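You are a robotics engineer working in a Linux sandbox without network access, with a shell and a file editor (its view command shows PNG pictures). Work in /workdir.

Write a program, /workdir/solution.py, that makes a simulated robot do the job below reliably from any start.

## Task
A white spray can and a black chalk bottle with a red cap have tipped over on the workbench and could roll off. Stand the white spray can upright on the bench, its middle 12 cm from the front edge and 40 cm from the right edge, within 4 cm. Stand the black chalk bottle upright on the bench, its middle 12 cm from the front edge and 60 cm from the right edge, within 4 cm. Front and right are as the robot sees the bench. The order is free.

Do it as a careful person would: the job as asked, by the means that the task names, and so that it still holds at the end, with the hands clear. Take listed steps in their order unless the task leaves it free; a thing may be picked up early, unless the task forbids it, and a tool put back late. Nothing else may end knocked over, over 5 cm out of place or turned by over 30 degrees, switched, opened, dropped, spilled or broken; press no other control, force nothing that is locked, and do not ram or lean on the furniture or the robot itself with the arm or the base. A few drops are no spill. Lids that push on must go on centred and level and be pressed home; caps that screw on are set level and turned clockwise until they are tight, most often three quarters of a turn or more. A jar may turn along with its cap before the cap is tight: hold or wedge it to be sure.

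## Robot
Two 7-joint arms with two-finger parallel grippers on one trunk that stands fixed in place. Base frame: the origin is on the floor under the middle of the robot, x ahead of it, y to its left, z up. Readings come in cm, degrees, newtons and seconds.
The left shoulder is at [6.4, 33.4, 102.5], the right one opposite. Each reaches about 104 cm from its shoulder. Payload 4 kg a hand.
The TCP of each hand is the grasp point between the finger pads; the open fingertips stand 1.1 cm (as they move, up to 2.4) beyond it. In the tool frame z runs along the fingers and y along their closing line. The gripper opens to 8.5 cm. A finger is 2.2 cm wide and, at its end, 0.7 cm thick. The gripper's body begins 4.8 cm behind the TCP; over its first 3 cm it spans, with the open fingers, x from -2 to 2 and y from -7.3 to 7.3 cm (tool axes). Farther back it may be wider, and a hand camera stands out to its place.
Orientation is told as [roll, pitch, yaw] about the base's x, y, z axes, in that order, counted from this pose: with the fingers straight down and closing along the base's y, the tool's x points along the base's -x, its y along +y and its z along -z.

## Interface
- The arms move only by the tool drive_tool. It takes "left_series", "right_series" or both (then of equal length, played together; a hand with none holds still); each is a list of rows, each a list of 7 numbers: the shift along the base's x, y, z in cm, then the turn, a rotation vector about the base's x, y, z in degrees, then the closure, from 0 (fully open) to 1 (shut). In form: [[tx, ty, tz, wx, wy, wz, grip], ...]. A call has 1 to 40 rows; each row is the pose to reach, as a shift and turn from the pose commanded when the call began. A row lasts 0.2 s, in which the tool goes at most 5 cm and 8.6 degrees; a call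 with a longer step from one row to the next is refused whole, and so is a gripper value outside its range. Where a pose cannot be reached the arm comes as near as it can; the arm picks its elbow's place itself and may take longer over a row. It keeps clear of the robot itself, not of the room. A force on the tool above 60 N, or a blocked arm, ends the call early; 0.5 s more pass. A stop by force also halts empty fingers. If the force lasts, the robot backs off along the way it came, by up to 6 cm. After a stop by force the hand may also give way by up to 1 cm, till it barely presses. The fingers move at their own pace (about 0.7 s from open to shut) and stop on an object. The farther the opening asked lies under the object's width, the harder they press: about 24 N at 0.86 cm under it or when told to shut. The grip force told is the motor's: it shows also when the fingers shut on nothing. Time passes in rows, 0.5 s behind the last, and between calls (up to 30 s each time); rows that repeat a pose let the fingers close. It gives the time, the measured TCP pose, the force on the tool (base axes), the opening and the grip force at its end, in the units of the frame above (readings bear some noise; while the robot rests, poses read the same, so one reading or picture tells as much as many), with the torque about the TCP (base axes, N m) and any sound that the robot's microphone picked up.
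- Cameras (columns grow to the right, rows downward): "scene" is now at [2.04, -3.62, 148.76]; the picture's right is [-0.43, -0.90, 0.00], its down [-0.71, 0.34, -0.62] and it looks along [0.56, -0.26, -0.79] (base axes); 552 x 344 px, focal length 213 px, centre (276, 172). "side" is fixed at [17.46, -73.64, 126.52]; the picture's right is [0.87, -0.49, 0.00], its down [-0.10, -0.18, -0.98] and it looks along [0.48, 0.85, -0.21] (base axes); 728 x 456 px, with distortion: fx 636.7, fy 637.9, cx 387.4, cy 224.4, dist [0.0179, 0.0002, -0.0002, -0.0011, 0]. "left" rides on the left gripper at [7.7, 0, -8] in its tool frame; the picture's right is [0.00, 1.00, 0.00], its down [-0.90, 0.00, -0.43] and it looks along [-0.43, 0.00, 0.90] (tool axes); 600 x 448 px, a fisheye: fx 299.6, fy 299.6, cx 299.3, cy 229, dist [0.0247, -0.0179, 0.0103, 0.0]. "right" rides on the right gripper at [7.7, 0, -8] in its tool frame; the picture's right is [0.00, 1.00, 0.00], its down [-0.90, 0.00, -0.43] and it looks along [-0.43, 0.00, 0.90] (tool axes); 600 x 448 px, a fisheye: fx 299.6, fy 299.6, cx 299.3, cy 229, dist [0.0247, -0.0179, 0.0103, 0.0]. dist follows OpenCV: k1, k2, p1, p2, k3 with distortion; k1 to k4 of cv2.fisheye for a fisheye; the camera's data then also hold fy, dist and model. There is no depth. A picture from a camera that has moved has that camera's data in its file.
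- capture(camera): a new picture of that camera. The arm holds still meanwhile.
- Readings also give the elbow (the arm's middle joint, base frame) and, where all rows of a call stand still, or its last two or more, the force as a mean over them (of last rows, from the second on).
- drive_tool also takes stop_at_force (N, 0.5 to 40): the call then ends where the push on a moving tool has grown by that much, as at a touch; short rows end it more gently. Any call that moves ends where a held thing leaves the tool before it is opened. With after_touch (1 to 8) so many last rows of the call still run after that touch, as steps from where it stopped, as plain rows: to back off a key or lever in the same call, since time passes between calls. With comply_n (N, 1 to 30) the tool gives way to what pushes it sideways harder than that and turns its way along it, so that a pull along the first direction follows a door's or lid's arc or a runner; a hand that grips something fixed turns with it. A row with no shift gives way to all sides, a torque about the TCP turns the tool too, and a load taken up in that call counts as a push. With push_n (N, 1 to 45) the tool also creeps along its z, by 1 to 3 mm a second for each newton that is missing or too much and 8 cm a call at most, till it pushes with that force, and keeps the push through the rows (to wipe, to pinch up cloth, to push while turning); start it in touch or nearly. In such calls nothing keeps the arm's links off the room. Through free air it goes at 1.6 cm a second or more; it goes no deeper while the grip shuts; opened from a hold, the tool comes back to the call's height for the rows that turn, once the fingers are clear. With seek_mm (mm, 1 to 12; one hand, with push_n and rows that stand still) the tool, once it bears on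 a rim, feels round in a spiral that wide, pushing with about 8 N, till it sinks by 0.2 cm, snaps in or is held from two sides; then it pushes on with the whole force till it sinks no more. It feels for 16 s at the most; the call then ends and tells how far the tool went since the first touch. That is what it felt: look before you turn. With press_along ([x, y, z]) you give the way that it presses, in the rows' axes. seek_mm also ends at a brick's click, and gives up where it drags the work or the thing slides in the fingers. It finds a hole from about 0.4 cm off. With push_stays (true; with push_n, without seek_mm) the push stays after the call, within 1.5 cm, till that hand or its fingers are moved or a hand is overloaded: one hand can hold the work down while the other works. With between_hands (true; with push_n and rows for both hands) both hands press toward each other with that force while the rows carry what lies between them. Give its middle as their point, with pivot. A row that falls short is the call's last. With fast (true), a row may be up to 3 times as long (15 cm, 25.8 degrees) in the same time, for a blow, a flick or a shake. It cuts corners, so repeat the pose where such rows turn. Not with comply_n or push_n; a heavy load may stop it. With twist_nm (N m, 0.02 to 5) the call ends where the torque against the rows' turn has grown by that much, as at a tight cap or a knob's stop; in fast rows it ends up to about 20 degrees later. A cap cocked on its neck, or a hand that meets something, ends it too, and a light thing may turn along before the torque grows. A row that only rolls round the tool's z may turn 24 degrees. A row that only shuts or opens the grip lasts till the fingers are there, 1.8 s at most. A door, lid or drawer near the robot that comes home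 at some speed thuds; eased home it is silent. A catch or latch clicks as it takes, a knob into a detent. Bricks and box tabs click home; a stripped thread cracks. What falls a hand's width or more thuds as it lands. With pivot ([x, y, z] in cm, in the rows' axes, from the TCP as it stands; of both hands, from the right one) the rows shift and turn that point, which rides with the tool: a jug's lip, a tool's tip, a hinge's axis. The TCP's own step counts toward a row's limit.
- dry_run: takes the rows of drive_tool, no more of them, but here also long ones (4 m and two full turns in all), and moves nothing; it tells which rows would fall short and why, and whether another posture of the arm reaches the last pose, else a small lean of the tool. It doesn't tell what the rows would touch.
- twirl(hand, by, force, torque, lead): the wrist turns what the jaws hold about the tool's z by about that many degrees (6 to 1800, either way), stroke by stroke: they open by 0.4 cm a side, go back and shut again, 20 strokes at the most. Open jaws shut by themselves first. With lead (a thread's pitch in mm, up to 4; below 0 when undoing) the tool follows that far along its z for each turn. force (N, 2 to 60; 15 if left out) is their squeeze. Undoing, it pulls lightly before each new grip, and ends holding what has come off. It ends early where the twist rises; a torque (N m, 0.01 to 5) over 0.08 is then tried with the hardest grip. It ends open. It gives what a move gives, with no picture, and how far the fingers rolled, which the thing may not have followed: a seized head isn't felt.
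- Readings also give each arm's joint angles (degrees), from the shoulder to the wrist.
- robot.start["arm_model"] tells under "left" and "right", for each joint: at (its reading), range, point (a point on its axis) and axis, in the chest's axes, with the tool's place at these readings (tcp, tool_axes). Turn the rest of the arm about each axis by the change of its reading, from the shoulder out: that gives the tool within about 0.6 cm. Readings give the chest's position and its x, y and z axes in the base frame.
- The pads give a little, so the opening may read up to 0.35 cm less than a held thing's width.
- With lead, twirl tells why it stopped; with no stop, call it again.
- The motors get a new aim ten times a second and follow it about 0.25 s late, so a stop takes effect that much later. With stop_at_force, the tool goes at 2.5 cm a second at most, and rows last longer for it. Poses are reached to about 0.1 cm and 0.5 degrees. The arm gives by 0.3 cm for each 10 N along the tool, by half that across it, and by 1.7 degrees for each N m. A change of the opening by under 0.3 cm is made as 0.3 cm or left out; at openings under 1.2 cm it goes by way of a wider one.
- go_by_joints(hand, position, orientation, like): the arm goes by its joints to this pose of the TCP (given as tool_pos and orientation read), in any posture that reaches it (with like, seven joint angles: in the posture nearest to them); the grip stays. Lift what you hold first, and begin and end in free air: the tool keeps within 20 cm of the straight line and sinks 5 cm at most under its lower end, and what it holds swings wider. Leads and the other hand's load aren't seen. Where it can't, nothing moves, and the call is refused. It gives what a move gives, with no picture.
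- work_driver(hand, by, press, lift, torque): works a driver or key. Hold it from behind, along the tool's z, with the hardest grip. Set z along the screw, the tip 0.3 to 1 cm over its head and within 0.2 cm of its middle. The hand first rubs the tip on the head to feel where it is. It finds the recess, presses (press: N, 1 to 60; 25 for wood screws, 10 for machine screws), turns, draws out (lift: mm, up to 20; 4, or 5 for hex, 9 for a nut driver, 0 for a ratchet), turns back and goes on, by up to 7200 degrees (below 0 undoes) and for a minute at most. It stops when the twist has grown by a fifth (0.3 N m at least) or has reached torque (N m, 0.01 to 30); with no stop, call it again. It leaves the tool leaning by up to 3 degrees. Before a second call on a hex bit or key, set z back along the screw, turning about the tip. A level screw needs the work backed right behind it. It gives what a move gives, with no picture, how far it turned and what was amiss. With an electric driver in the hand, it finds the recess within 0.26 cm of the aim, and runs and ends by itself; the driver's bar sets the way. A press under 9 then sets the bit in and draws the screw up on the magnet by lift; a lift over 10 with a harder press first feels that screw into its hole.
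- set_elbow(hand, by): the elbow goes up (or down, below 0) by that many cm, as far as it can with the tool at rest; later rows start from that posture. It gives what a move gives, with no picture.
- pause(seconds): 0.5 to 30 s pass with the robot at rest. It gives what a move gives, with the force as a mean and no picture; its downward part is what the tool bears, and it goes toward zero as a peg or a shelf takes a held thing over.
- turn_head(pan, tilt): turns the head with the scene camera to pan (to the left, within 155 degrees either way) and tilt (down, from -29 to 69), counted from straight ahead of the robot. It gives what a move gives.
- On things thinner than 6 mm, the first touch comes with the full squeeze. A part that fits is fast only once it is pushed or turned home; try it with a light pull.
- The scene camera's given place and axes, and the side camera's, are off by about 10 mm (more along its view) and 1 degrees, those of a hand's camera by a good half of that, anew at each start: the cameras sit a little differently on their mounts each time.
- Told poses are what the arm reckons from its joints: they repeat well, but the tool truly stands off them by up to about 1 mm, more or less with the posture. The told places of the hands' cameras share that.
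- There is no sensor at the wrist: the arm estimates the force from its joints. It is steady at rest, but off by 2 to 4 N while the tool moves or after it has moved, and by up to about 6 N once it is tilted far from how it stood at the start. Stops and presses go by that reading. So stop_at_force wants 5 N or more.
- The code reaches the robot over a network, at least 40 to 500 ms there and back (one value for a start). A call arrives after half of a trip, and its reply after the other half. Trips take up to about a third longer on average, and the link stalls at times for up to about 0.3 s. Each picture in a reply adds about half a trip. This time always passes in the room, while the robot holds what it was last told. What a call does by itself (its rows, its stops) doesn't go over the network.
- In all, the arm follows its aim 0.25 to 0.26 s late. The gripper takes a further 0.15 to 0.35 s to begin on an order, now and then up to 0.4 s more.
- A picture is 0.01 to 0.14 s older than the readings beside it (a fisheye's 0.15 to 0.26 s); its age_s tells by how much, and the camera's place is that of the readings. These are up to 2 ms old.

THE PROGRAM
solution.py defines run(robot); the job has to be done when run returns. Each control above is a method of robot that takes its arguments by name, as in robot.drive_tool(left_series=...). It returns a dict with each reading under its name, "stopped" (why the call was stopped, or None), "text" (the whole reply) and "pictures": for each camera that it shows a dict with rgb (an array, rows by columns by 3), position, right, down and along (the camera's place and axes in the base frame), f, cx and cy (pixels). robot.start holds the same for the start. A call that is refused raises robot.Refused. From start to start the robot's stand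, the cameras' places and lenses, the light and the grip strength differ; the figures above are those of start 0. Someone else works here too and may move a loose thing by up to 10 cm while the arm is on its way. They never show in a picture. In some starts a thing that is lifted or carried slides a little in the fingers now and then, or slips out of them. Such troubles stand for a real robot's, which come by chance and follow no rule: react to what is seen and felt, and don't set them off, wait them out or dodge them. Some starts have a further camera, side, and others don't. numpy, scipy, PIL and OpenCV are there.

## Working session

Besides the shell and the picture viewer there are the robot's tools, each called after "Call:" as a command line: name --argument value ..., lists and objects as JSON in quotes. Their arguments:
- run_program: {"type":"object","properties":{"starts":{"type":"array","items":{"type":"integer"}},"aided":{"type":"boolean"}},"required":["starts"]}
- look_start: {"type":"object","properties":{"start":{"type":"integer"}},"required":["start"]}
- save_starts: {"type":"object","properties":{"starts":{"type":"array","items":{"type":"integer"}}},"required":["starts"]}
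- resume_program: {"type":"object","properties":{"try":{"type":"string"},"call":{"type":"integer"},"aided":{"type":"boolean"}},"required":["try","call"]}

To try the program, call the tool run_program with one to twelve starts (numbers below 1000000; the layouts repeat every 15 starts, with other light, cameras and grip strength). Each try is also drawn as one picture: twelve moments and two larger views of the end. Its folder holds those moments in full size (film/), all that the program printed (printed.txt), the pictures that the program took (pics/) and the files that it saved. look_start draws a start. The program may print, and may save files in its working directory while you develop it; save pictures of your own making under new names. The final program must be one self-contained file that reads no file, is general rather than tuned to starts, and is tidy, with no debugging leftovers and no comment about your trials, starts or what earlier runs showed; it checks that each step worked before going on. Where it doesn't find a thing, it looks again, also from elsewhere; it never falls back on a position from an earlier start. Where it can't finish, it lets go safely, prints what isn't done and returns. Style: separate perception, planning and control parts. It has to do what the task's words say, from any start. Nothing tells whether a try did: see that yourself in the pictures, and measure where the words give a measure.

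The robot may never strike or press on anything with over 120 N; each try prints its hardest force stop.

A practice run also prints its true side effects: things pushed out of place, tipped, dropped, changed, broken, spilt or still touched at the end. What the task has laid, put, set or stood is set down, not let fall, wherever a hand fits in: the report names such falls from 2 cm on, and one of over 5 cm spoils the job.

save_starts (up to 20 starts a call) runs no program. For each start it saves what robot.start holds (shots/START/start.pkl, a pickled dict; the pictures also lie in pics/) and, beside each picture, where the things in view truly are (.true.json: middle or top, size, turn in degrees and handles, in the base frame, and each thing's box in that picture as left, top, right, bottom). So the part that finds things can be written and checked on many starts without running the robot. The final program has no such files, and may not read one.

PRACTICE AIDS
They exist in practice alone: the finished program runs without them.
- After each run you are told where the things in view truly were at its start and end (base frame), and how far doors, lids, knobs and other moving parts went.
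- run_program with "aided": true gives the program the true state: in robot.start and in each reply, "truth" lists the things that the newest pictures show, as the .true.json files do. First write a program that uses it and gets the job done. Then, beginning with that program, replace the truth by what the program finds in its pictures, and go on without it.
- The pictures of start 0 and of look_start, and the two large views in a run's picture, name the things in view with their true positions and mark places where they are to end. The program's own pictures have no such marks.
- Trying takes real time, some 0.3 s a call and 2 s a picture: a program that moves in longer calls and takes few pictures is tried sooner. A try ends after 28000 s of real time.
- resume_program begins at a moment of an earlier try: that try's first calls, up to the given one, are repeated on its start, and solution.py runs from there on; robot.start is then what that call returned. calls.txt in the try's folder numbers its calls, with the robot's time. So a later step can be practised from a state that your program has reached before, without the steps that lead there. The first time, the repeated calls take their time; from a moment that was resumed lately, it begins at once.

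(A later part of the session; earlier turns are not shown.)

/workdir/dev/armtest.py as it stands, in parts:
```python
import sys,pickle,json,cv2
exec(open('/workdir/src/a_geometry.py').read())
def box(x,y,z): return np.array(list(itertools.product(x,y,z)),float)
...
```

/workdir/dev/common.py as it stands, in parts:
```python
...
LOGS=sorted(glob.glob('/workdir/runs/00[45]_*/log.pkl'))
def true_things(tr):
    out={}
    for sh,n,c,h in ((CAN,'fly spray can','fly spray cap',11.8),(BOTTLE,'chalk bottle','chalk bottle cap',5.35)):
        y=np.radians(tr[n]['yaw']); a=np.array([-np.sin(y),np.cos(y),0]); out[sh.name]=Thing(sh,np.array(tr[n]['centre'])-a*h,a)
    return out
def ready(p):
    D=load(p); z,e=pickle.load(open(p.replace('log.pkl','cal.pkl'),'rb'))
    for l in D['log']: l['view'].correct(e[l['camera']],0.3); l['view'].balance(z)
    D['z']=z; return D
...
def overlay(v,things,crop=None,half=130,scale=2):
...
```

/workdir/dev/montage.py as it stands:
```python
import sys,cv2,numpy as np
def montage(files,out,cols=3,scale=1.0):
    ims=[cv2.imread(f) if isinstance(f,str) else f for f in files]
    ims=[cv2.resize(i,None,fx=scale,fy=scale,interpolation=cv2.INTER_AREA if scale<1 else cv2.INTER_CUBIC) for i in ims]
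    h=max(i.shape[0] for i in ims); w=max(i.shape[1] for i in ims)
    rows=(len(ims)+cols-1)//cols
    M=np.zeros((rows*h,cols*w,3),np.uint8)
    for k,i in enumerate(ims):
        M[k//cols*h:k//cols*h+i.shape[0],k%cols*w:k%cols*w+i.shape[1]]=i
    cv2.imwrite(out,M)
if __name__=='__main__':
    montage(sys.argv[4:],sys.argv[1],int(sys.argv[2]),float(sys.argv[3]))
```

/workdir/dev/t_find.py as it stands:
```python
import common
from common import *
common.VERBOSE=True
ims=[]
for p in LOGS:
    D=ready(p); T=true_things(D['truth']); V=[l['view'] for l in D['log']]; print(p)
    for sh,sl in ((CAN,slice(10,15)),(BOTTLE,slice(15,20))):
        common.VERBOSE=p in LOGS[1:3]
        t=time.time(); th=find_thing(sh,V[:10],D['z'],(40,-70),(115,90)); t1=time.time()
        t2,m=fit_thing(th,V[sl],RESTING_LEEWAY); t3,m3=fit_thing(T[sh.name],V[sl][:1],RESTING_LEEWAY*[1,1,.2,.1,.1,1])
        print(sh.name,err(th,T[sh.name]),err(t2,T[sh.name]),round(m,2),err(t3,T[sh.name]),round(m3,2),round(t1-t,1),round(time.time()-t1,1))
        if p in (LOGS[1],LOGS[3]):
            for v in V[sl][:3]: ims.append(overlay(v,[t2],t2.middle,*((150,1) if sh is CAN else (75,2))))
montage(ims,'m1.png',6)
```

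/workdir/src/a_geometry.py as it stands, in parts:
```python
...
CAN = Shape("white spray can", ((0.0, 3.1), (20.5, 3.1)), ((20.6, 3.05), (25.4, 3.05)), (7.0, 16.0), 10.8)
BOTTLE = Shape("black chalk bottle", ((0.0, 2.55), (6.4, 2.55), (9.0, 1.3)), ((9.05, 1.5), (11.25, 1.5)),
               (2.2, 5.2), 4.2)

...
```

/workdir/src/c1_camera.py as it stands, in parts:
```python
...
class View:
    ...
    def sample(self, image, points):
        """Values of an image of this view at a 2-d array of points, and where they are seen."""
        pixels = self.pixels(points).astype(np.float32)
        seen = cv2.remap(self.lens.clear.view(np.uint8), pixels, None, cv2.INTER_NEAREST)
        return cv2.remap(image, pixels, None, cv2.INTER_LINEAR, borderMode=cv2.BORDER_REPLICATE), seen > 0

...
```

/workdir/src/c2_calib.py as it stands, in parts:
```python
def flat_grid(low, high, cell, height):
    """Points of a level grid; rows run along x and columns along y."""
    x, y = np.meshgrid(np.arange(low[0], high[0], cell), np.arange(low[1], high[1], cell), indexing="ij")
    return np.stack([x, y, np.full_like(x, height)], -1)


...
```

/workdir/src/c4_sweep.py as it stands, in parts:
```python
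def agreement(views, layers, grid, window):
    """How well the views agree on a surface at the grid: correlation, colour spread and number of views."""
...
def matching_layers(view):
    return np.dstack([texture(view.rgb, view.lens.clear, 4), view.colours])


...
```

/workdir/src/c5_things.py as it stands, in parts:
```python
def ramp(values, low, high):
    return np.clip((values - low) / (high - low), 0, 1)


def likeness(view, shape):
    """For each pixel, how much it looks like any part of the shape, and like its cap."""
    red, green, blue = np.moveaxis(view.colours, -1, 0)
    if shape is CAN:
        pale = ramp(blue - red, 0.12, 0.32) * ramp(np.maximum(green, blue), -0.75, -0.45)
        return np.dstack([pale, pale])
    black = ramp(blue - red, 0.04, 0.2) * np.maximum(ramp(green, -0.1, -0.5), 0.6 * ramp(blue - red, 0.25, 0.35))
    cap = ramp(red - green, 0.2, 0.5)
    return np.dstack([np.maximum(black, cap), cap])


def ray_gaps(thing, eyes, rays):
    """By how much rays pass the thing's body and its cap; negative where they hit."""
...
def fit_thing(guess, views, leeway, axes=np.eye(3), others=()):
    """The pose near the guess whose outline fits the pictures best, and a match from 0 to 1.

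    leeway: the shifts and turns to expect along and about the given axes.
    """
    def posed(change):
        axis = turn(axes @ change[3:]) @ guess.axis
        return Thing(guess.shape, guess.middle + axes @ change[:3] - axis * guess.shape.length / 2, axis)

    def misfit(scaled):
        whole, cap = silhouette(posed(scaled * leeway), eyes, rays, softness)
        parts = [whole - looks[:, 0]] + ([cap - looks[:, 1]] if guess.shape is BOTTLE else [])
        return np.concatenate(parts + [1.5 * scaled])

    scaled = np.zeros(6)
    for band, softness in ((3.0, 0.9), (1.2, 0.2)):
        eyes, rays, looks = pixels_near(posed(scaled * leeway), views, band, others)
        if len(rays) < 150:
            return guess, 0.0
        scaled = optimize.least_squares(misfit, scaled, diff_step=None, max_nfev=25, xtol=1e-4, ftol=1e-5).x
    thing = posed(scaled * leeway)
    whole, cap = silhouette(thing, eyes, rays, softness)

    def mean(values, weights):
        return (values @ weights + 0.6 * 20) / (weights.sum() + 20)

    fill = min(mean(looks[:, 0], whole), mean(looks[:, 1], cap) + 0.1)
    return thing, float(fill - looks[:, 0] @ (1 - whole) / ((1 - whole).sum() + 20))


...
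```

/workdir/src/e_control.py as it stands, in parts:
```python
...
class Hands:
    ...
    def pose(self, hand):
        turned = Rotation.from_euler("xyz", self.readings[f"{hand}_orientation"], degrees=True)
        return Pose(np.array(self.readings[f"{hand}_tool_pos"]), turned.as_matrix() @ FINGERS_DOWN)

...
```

```bash
cd /workdir/dev; cat > t_ov.py <<'E'
from common import *
ims=[]
for p in (LOGS[1],LOGS[3]):
    D=ready(p); T=true_things(D['truth']); V=[l['view'] for l in D['log']]
    th,m=fit_thing(T[BOTTLE.name],V[15:],RESTING_LEEWAY*[1,1,.2,.1,.1,1])
    for i in (15,16,17,2,6):
        v=V[i]; half=60 if i>9 else 30; sc=3 if i>9 else 6
        ims.append(overlay(v,[th],th.middle,half,sc))
    for i in (15,16,17,2,6):
        v=V[i]; half=60 if i>9 else 30; sc=3 if i>9 else 6
        l=likeness(v,BOTTLE); v.picture=dict(v.picture,rgb=np.dstack([l[...,0],l[...,0]-l[...,1],l[...,0]-l[...,1]])*255)
        ims.append(overlay(v,[th],th.middle,half,sc))
montage(ims,'m1.png',5,0.8)
E
python3 t_ov.py
```

```text
(no output)
```

View /workdir/dev/m1.png

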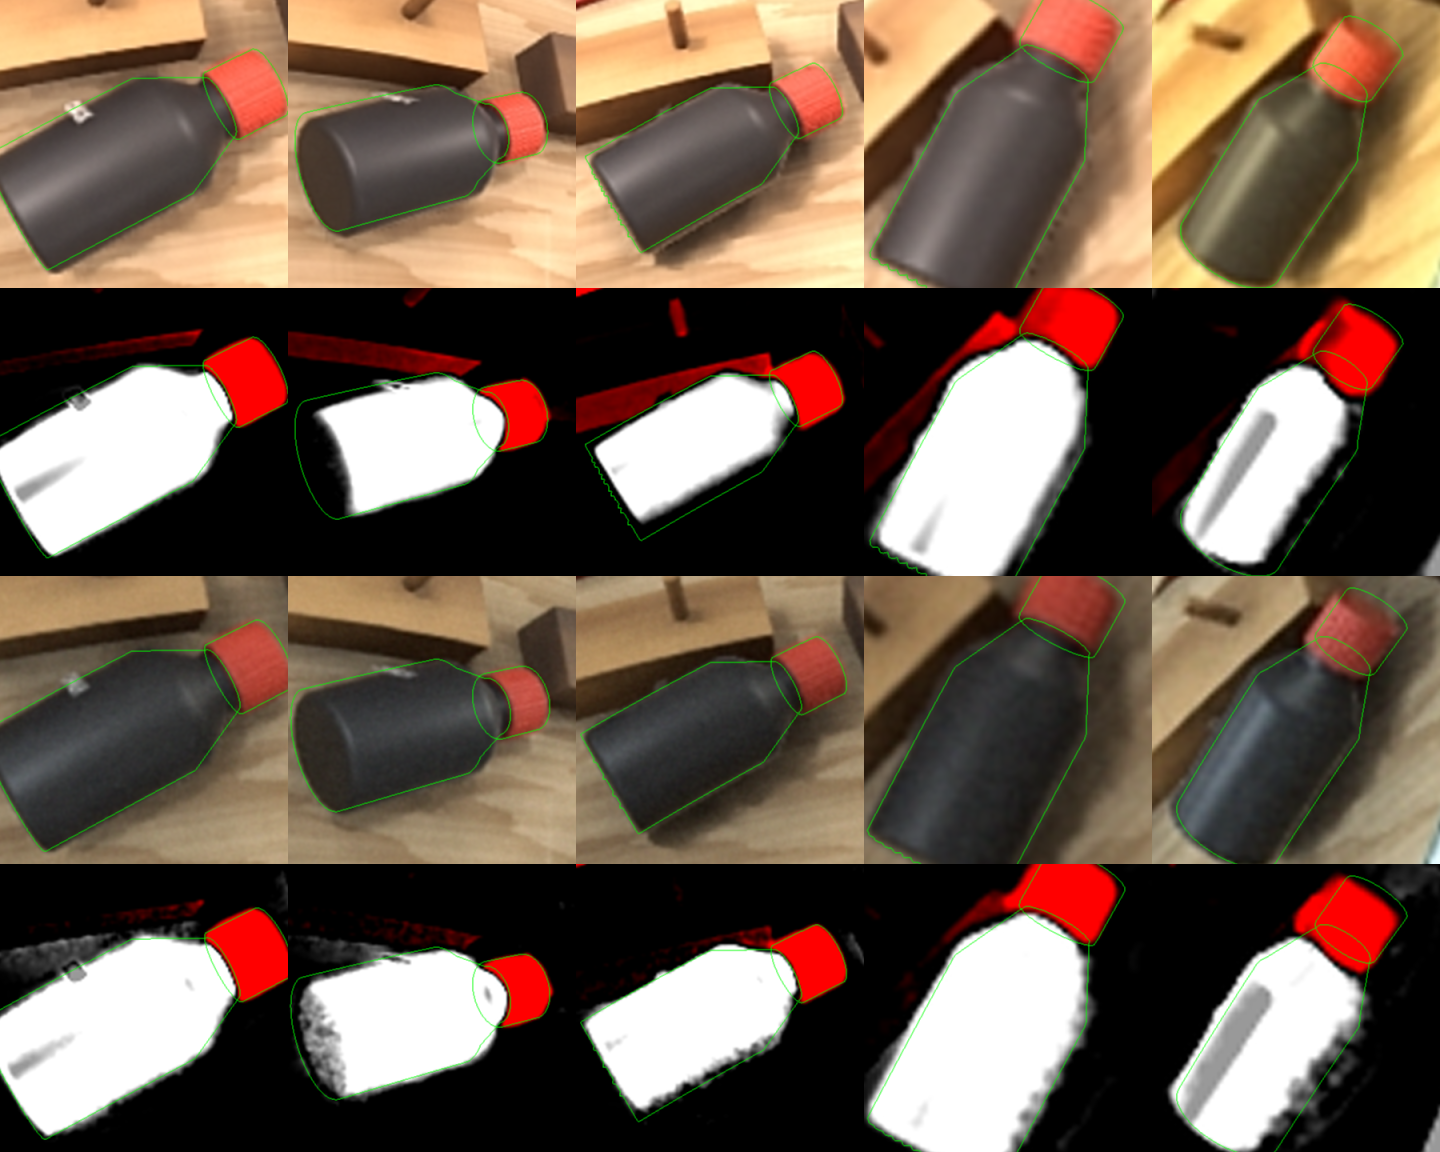

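```bash
cd /workdir/dev; cat > t_lab.py <<'E'
from common import *
X={k:[] for k in ('body','cap','bg','can','canbg')}
for p in LOGS:
    D=ready(p); T=true_things(D['truth']); V=[l['view'] for l in D['log']]
    th,m=fit_thing(T[BOTTLE.name],V[15:],RESTING_LEEWAY*[1,1,.2,.1,.1,1]); tc,m=fit_thing(T[CAN.name],V[10:15],RESTING_LEEWAY*[1,1,.2,.1,.1,1])
    for v in V[10:]:
        rays=v.lens.all_rays@v.pose.R.T; b,c=ray_gaps(th,v.pose.p,rays); g=np.minimum(*ray_gaps(tc,v.pose.p,rays))
        f=np.dstack([v.colours[...,1],v.colours[...,2]-v.colours[...,0],v.colours[...,0]-v.colours[...,1]]); ok=v.lens.clear&(g>.5)
        X['body'].append(f[ok&(b<-.2)&(c>.3)]); X['cap'].append(f[ok&(c<-.2)&(b>.3)]); X['bg'].append(f[ok&(np.minimum(b,c)>.35)&(np.minimum(b,c)<2.5)])
        ok=v.lens.clear&(np.minimum(b,c)>.5); X['can'].append(f[ok&(g<-.25)]); X['canbg'].append(f[ok&(g>.35)&(g<2.5)])
X={k:np.concatenate(v) for k,v in X.items()}
def table(a,b,le,ne):
    A=np.histogram2d(a[:,0],a[:,1],[le,ne])[0]/len(a); B=np.histogram2d(b[:,0],b[:,1],[le,ne])[0]/len(b)
    print('l\\n  ',' '.join(f'{x:7.2f}' for x in ne[:-1]))
    for i in range(len(le)-1): print(f'{le[i]:5.1f}',' '.join(f'{A[i,j]*1000:3.0f}/{B[i,j]*1000:<3.0f}' if A[i,j]+B[i,j]>5e-4 else '       ' for j in range(len(ne)-1)))
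table(X['body'],X['bg'],np.arange(-2,.3,.2),np.arange(-.4,.6,.08))
table(X['can'],X['canbg'],np.arange(-1.4,.7,.2),np.arange(-.24,.6,.08))
print(np.percentile(X['cap'][:,2],[1,5,20,50]),np.percentile(X['bg'][:,2],[90,99,99.9]))
E
python3 t_lab.py
```

```text
l\n     -0.40   -0.32   -0.24   -0.16   -0.08    0.00    0.08    0.16    0.24    0.32    0.40    0.48
 -2.0                                                                                                
 -1.8   0/1                                                                                          
 -1.6   0/2     0/1     0/1             0/2     2/0     3/0     2/0                                  
 -1.4   0/3     0/2     0/2     0/2     2/5    14/2    25/0    35/0    44/0    17/0                  
 -1.2   0/4     0/2     0/3     0/7     1/13    6/4    12/0    23/0    69/0   149/0    27/0          
 -1.0   0/4     0/2     0/2     0/5     1/14    3/6     5/0     7/0    21/0   144/0    75/0          
 -0.8   0/4     0/3     0/2     0/6     1/27    2/10    3/0     2/0     9/0    67/0    87/0          
 -0.6   0/2     0/4     0/3     0/8     0/45    1/20    1/1     1/0     4/0    25/0    62/0     2/0  
 -0.4           0/2     0/7     0/16    0/81    0/46    1/1             1/0     8/0    28/0     3/0  
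 -0.2           0/1     0/27    0/22    0/146   0/136   0/0                     1/0     1/0          
 -0.0                   0/24    0/28    0/24    0/118   0/5                                          
l\n     -0.24   -0.16   -0.08    0.00    0.08    0.16    0.24    0.32    0.40    0.48
 -1.4   0/6     0/7     0/4     0/1                                                  
 -1.2   0/2     0/5     0/4     0/2                                                  
 -1.0   0/1     0/3     0/9     0/10    0/1                                          
 -0.8   0/2     0/5     0/21    0/21    0/1     1/0                                  
 -0.6   0/9     0/12    0/55    1/41    1/2     3/0     4/0     1/0                  
 -0.4   0/18    0/17    0/86    1/62    2/2     5/0     8/0    12/0     5/0     1/0  
 -0.2   0/4     0/14    0/151   0/117   0/2     4/1    12/0    23/0    37/0     2/0  
 -0.0                   0/47    0/166   0/19    1/2    12/2    90/0   107/0    15/0  
  0.2                           0/14    0/8     0/4     1/1   140/1   109/0    50/0  
  0.4                                                          64/0   171/0    12/0  
[0.25 0.46 0.62 0.72] [0.17 0.31 0.4 ]
```

```bash
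cd /workdir/src; python3 - <<'E'
s=open('c5_things.py').read()
s=s.replace("ramp(blue - red, 0.12, 0.32) * ramp(np.maximum(green, blue), -0.75, -0.45)","ramp(blue - red, 0.11, 0.28) * ramp(np.maximum(green, blue), -0.8, -0.45)")
s=s.replace("""    black = ramp(blue - red, 0.04, 0.2) * np.maximum(ramp(green, -0.1, -0.5), 0.6 * ramp(blue - red, 0.25, 0.35))
    cap = ramp(red - green, 0.2, 0.5)""","""    black = ramp(blue - red + 0.11 * ramp(green, -0.9, -1.3), 0.06, 0.2) * ramp(green, 0.0, -0.35)
    cap = ramp(red - green, 0.3, 0.52)""")
s=s.replace("diff_step=None, ","")
open('c5_things.py','w').write(s)
s=open('a_geometry.py').read()
s=s.replace("""((0.0, 2.55), (6.4, 2.55), (9.0, 1.3)), ((9.05, 1.5), (11.25, 1.5)),
               (2.2, 5.2), 4.2)""","""((0.0, 2.55), (6.8, 2.55), (8.3, 1.45), (9.0, 1.3)),
               ((9.05, 1.5), (11.25, 1.5)), (2.2, 5.4), 4.2)""")
open('a_geometry.py','w').write(s)
E
cd ../dev; sed -i 's/common.VERBOSE=p in LOGS\[1:3\]/common.VERBOSE=False/' t_find.py; python3 t_find.py | grep -v runs; cat > t_edge.py <<'E'
from common import *
ims=[]
for p in LOGS:
    D=ready(p); V=[l['view'] for l in D['log']][:10]
    g=flat_grid((30,-90),(80,10),.2,D['z']); L=[matching_layers(v) for v in V]
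    c,s,n=agreement(V,L,g,2.5)
    vals,seen=map(np.array,zip(*(v.sample(v.colours,g) for v in V))); mean=(vals*seen[...,None]).sum(0)/np.maximum(seen.sum(0),1)[...,None]
    a=np.clip(np.exp(mean)*[190,150,110],0,255)[...,::-1].astype('uint8')
    b=np.dstack([np.clip(c,0,1)*255]*3).astype('uint8'); d=np.dstack([np.clip(s/.25,0,1)*255]*3).astype('uint8')
    ims+=[x[::-1,::-1] for x in (a,b,d)]
montage(ims,'m1.png',3,0.9)
E
python3 t_edge.py
```

```text
white spray can [ 0.02 -0.07  0.44  0.14  0.19] [-0.    0.03  0.25 -0.07  0.12] 0.92 [ 0.07  0.09  0.01 -0.17 -0.08] 0.92 6.1 0.6
black chalk bottle [-0.01  0.03  0.32 -1.6  -0.28] [ 0.09 -0.02  0.16 -1.04 -0.46] 0.88 [ 0.1  -0.07 -0.05 -0.82 -0.18] 0.91 6.4 1.2
white spray can [ 0.01 -0.14  0.6   0.11  1.97] [-0.06 -0.14  0.28 -0.06  0.7 ] 0.86 [ 0.   -0.09  0.01  0.17 -0.06] 0.92 4.1 0.8
black chalk bottle [ 0.01 -0.03  0.54  2.01 -8.39] [ 0.06  0.11  0.05 -1.53 -0.83] 0.83 [ 0.07  0.07 -0.07 -0.86 -0.16] 0.91 4.9 1.8
white spray can [ 0.02 -0.05  0.48 -0.03  0.78] [-0.01 -0.05  0.33  0.04  0.49] 0.91 [ 0.02 -0.07  0.03 -0.04 -0.1 ] 0.92 5.0 0.8
black chalk bottle [ 0.17 -0.11  0.37  1.49 -7.78] [ 0.15 -0.06  0.21 -1.27 -1.05] 0.86 [ 0.14 -0.12 -0.05 -0.73 -0.03] 0.91 5.7 1.3
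white spray can [ 0.08 -0.13  0.44  0.07  0.26] [-0.02 -0.06  0.19 -0.16  0.2 ] 0.92 [-0.05 -0.06 -0.   -0.25 -0.02] 0.92 4.2 0.8
black chalk bottle [-0.02  0.05  0.28 -0.85 -0.92] [ 0.07  0.01  0.03 -1.32 -0.34] 0.88 [ 0.05  0.01 -0.04 -0.87 -0.17] 0.9 5.9 1.2
white spray can [-0.07 -0.08  0.15 -0.04  0.14] [-0.08 -0.04 -0.03 -0.13  0.21] 0.92 [-0.07  0.   -0.04 -0.22  0.07] 0.94 4.1 1.1
black chalk bottle [ 0.16 -0.11  0.23  0.8  -4.01] [ 0.16  0.04 -0.08 -1.79  0.5 ] 0.88 [ 0.11 -0.02 -0.04 -1.08 -0.15] 0.9 5.1 1.1
white spray can [-0.04 -0.12  0.33  0.33  0.39] [-0.25  0.05 -0.15 -0.18  0.43] 0.91 [-0.26  0.18 -0.05 -0.21  0.1 ] 0.94 4.3 0.9
black chalk bottle [ 0.14 -0.06  0.17 -0.59 -1.88] [ 0.33  0.02 -0.18 -1.22 -1.05] 0.88 [ 0.36 -0.07 -0.06 -1.26 -0.2 ] 0.9 5.9 1.0
```

View /workdir/dev/m1.png

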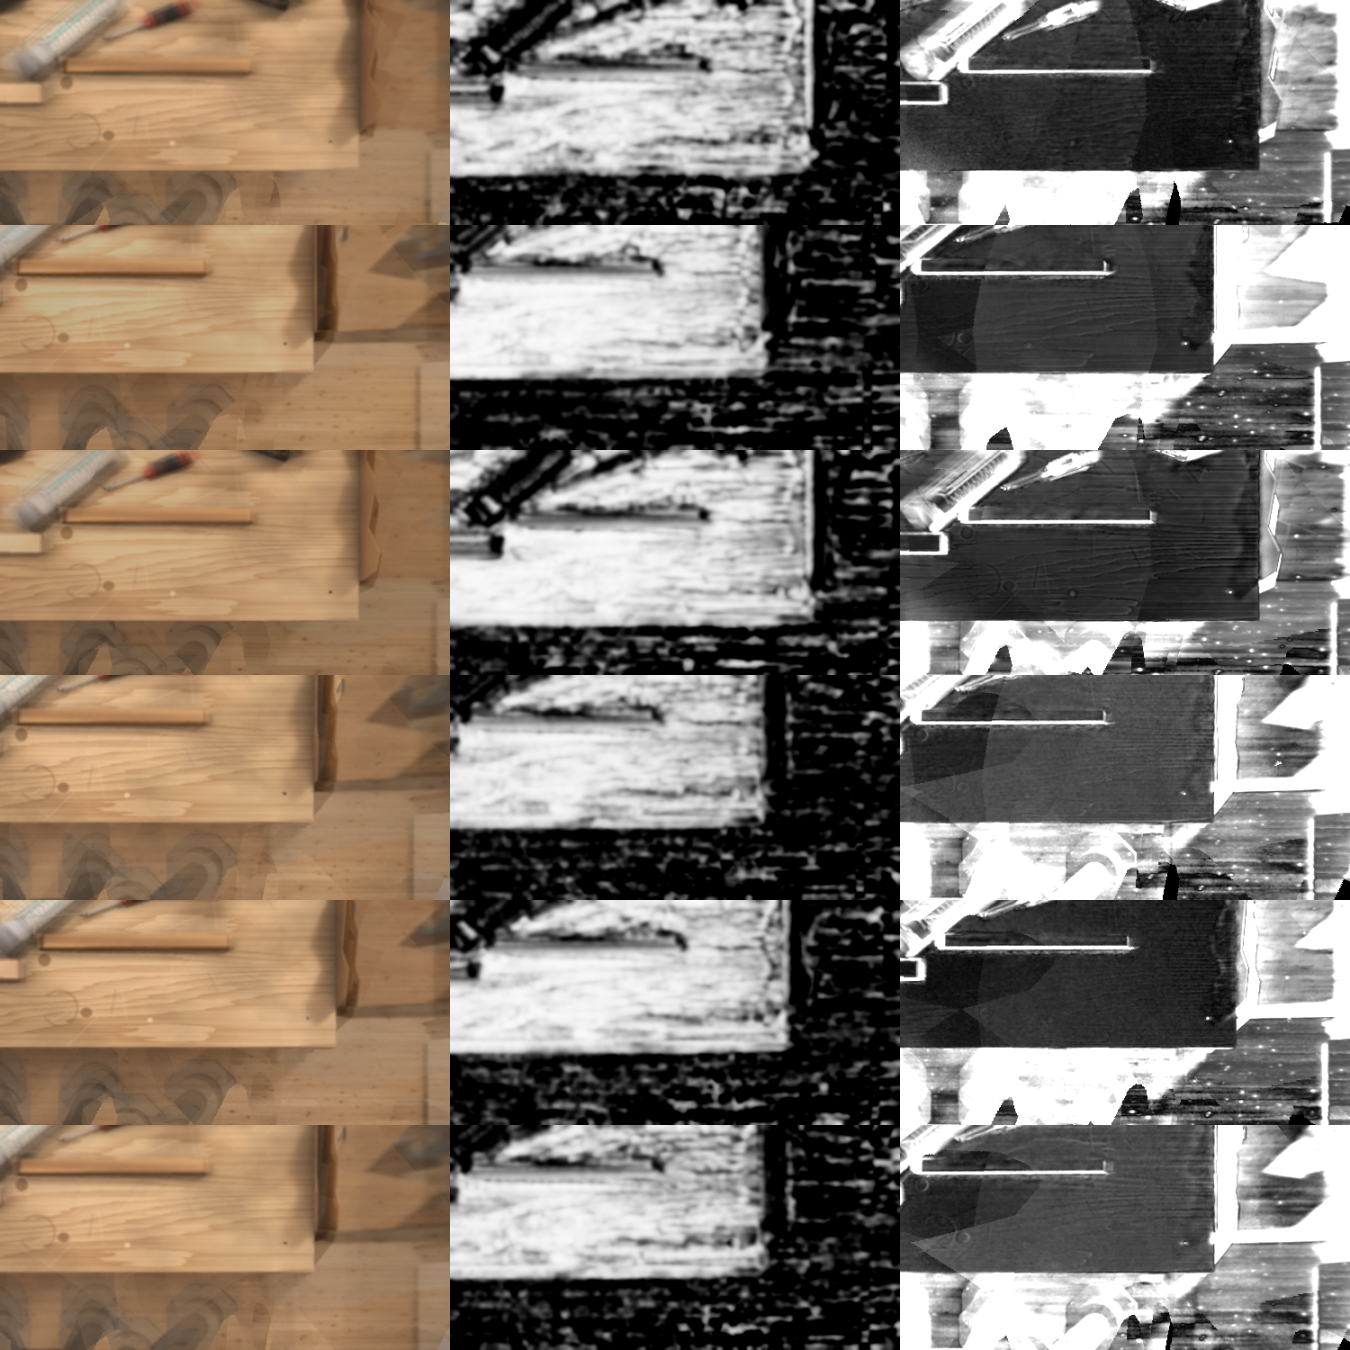

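```bash
cd /workdir; ls -la . src dev runs; wc -l src/*; cat src/a_geometry.py src/b_gripper.py
```

```text
.:
total 60
drwxr-xr-x  8 agent agent  4096 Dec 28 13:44 .
drwxr-xr-x 22 root  root   4096 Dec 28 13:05 ..
drwxr-xr-x  2 agent agent  4096 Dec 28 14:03 dev
drwxr-xr-x  2 agent agent  4096 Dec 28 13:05 pics
drwxr-xr-x  9 agent agent  4096 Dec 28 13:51 runs
drwxr-xr-x 42 agent agent  4096 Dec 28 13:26 shots
-rw-r--r--  1 agent agent 28000 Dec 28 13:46 solution.py
drwxr-xr-x  2 agent agent  4096 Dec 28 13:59 src
drwxr-xr-x  3 agent agent  4096 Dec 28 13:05 start0

dev:
total 5520
drwxr-xr-x 2 agent agent    4096 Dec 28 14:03 .
drwxr-xr-x 8 agent agent    4096 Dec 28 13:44 ..
-rw-r--r-- 1 agent agent    1662 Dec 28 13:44 armtest.py
-rw-r--r-- 1 agent agent    2924 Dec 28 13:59 common.py
-rw-r--r-- 1 agent agent    2518 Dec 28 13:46 gather.py
-rw-r--r-- 1 agent agent     745 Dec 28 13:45 iktest.py
-rw-r--r-- 1 agent agent 2145215 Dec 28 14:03 m1.png
-rw-r--r-- 1 agent agent  339306 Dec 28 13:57 m2.png
-rw-r--r-- 1 agent agent 3106411 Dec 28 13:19 m3.png
-rw-r--r-- 1 agent agent     625 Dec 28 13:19 montage.py
-rw-r--r-- 1 agent agent     345 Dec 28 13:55 t_cal.py
-rw-r--r-- 1 agent agent    1198 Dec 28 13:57 t_col.py
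-rw-r--r-- 1 agent agent     570 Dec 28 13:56 t_dsm.py
-rw-r--r-- 1 agent agent     602 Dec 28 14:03 t_edge.py
-rw-r--r-- 1 agent agent     766 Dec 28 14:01 t_find.py
-rw-r--r-- 1 agent agent    1476 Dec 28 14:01 t_lab.py
-rw-r--r-- 1 agent agent     639 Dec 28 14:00 t_ov.py

runs:
total 36
drwxr-xr-x 9 agent agent 4096 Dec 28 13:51 .
drwxr-xr-x 8 agent agent 4096 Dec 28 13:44 ..
drwxr-xr-x 4 agent agent 4096 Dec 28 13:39 003_start0
drwxr-xr-x 4 agent agent 4096 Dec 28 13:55 004_start0
drwxr-xr-x 4 agent agent 4096 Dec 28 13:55 005_start1
drwxr-xr-x 4 agent agent 4096 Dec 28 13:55 005_start15
drwxr-xr-x 4 agent agent 4096 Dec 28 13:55 005_start16
drwxr-xr-x 4 agent agent 4096 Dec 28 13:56 005_start2
drwxr-xr-x 4 agent agent 4096 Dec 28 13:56 005_start22

src:
total 72
drwxr-xr-x 2 agent agent 4096 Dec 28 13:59 .
drwxr-xr-x 8 agent agent 4096 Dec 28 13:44 ..
-rw-r--r-- 1 agent agent 6139 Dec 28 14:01 a_geometry.py
-rw-r--r-- 1 agent agent 1461 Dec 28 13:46 b_gripper.py
-rw-r--r-- 1 agent agent 4288 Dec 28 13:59 c1_camera.py
-rw-r--r-- 1 agent agent 3641 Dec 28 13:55 c2_calib.py
-rw-r--r-- 1 agent agent 1138 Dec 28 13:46 c3_relief.py
-rw-r--r-- 1 agent agent 2309 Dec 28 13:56 c4_sweep.py
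-rw-r--r-- 1 agent agent 8317 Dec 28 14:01 c5_things.py
-rw-r--r-- 1 agent agent 8662 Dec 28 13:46 d_planning.py
-rw-r--r-- 1 agent agent 4291 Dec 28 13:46 e_control.py
  193 src/a_geometry.py
   30 src/b_gripper.py
   85 src/c1_camera.py
   69 src/c2_calib.py
   26 src/c3_relief.py
   47 src/c4_sweep.py
  165 src/c5_things.py
  156 src/d_planning.py
   90 src/e_control.py
  861 total
"""Stand the spray can and the chalk bottle upright at their places on the bench.

Parts: geometry, perception (cameras, bench, things), planning (arms, paths, grasps),
control (moves and grips) and the job that ties them together.
Lengths are in cm and angles in radians, in the robot's base frame, unless a name says otherwise.
"""
import itertools
from dataclasses import dataclass, replace

import cv2
import numpy as np
from scipy import ndimage, optimize
from scipy.spatial.transform import Rotation, Slerp

# ======================================================================================
# Geometry
# ======================================================================================

VERBOSE = False #DEBUG
HANDS = ("left", "right")
UP = np.array([0.0, 0.0, 1.0])
FINGERS_DOWN = np.diag([-1.0, 1.0, -1.0])


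class Trouble(Exception):
    """A step did not work out; the message says which."""


def norm(v):
    return np.linalg.norm(v, axis=-1)


def unit(v):
    return v / np.maximum(norm(v), 1e-9)[..., None]


def dot(a, b):
    return (a * b).sum(-1)


def level(v):
    return v * np.array([1.0, 1.0, 0.0])


def heading(angle):
    return np.stack([np.cos(angle), np.sin(angle), np.zeros_like(angle)], -1)


def apply(rotation, v):
    return np.einsum("...ij,...j->...i", rotation, v)


def inverse(rotation):
    return np.swapaxes(rotation, -1, -2)


def turn(vector):
    """Rotation matrices for rotation vectors of any batch shape."""
    vector = np.asarray(vector, float)
    return Rotation.from_rotvec(vector.reshape(-1, 3)).as_matrix().reshape(vector.shape + (3,))


def turn_vector(rotation):
    return Rotation.from_matrix(rotation.reshape(-1, 3, 3)).as_rotvec().reshape(rotation.shape[:-1])


def swing(a, b):
    """Rotation vector of the shortest turn from direction a to direction b."""
    normal = np.cross(a, b)
    return unit(normal) * np.arctan2(norm(normal), dot(a, b))[..., None]


def frame(z, x):
    """Axes (as columns) with the given z and with x as near to the given one as can be."""
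    z = unit(np.asarray(z, float))
    x = unit(x - z * dot(x, z)[..., None])
    return np.stack(np.broadcast_arrays(x, np.cross(z, x), z), -1)


def combinations(*choices):
    """One array for each list of choices, together running through all combinations."""
    return np.array(list(itertools.product(*choices)), float).T


@dataclass
class Pose:
    """A position and axes, or a batch of them (a path is a batch too)."""
    p: np.ndarray
    R: np.ndarray

    def __getitem__(self, index):
        return Pose(self.p[index], self.R[index])

    def __len__(self):
        return len(self.p)

    def shifted(self, by):
        p = self.p + by
        return Pose(p, np.broadcast_to(self.R, p.shape + (3,)))

    def backed(self, distance):
        return self.shifted(-self.R[..., 2] * np.asarray(distance)[..., None])

    def place(self, points):
        return self.p[..., None, :] + points @ inverse(self.R)

    def local(self, points):
        return (points - self.p[..., None, :]) @ self.R


def chain(*poses):
    """One path through single poses and paths."""
    return Pose(np.concatenate([pose.p.reshape(-1, 3) for pose in poses]),
                np.concatenate([pose.R.reshape(-1, 3, 3) for pose in poses]))


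@dataclass(frozen=True)
class Shape:
    """A round thing: its body and its cap as (height over the base, radius) rings."""
    name: str
    body: tuple
    cap: tuple
    holds: tuple        # range of heights where the fingers may take it
    balance: float      # height of its centre of mass

    @property
    def radius(self):
        return self.body[0][1]

    @property
    def length(self):
        return self.cap[-1][0]

    def radius_at(self, height):
        return np.interp(height, *np.array(self.body + self.cap).T)

    def distance(self, height, radial):
        """Distance to the surface from points given in cylinder coordinates."""
        beside = radial - self.radius_at(height)
        beyond = np.maximum(-height, height - self.length)
        return np.hypot(np.maximum(beside, 0), np.maximum(beyond, 0)) + np.minimum(np.maximum(beside, beyond), 0)


CAN = Shape("white spray can", ((0.0, 3.1), (20.5, 3.1)), ((20.6, 3.05), (25.4, 3.05)), (7.0, 16.0), 10.8)
BOTTLE = Shape("black chalk bottle", ((0.0, 2.55), (6.8, 2.55), (8.3, 1.45), (9.0, 1.3)),
               ((9.05, 1.5), (11.25, 1.5)), (2.2, 5.4), 4.2)


@dataclass
class Thing:
    """A shape somewhere: the middle of its base and the direction from there to its cap."""
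    shape: Shape
    base: np.ndarray
    axis: np.ndarray

    def at(self, height):
        return self.base + self.axis * np.asarray(height)[..., None]

    @property
    def middle(self):
        return self.at(self.shape.length / 2)

    @property
    def tilt(self):
        return np.arccos(np.clip(self.axis[..., 2], -1, 1))

    def distance(self, points):
        offset = points - self.base
        height = dot(offset, self.axis)
        return self.shape.distance(height, norm(offset - self.axis * height[..., None]))

    def rings(self, profile, count=24):
        """Points round the rings of a profile, with the batch shape in front."""
        axes = frame(self.axis, np.array([0.6, 0.48, 0.64]))
        angle = np.linspace(0, 2 * np.pi, count, endpoint=False)
        points = np.concatenate([heading(angle) * radius + UP * height for height, radius in profile])
        return Pose(self.base, axes).place(points)

    def skin(self, count=12):
        heights = np.linspace(0, self.shape.length, 9)
        return self.rings(zip(heights, self.shape.radius_at(heights)), count)

    def offset_from(self, other):
        """How far the end that has moved most is from where it is in the other pose."""
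        ends = np.array([0.0, self.shape.length])
        return norm(self.at(ends) - other.at(ends)).max()

    def seen_from(self, pose):
        return Thing(self.shape, apply(inverse(pose.R), self.base - pose.p), apply(inverse(pose.R), self.axis))

    def carried_by(self, pose):
        return Thing(self.shape, pose.p + apply(pose.R, self.base), apply(pose.R, self.axis))


FULL_OPENING = 8.5
BALL_RADIUS = 5.0    # of the balls that stand for an arm's links


def fingertip(opening):
    """How far the fingertips stand beyond the TCP; they swing forward as they close."""
    return np.sqrt(5.7 ** 2 - (opening / 2 - 0.55) ** 2) - 3.24


def gripper_parts(opening):
    """Convex parts of the hand as sets of points in the tool frame: the two fingers first."""
    def box(x, y, z):
        return combinations(x, y, z).T

    def drum(radius, heights):
        return np.concatenate([heading(np.arange(10) * np.pi / 5) * radius + UP * z for z in heights])

    gap, tip = opening / 2, fingertip(opening)
    finger = np.concatenate([box((-1.1, 0, 1.1), (gap, gap + 0.7), (tip,)),
                             box((-1.0, 1.0), (gap, gap + 1.4), (tip - 0.6, tip - 2.2, tip - 3.9))])
    links = box((-1.9, 1.9), (gap, gap + 3.0), (tip - 4.7, tip - 8.0, tip - 11.0))
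    mirror = np.array([1, -1, 1])
    return [finger, finger * mirror, links, links * mirror,
            box((-2.0, 0, 2.0), (-3.0, -1.5, 0, 1.5, 3.0), (-4.8, -7.0, -9.0)),     # palm
            drum(3.9, (-9.0, -13.0, -17.0, -21.0)),                                 # flange
            box((6.7, 10.1), (-1.4, 0, 1.4), (-7.8, -11.4)),                        # camera
            box((-6.0, -3.8), (-1.5, 0, 1.5), (-7.2, -11.8)),                       # connector
            box((3.8, 7.6), (-5.0, 0, 5.0), (-14.0, -16.6))]                        # wrist module
```

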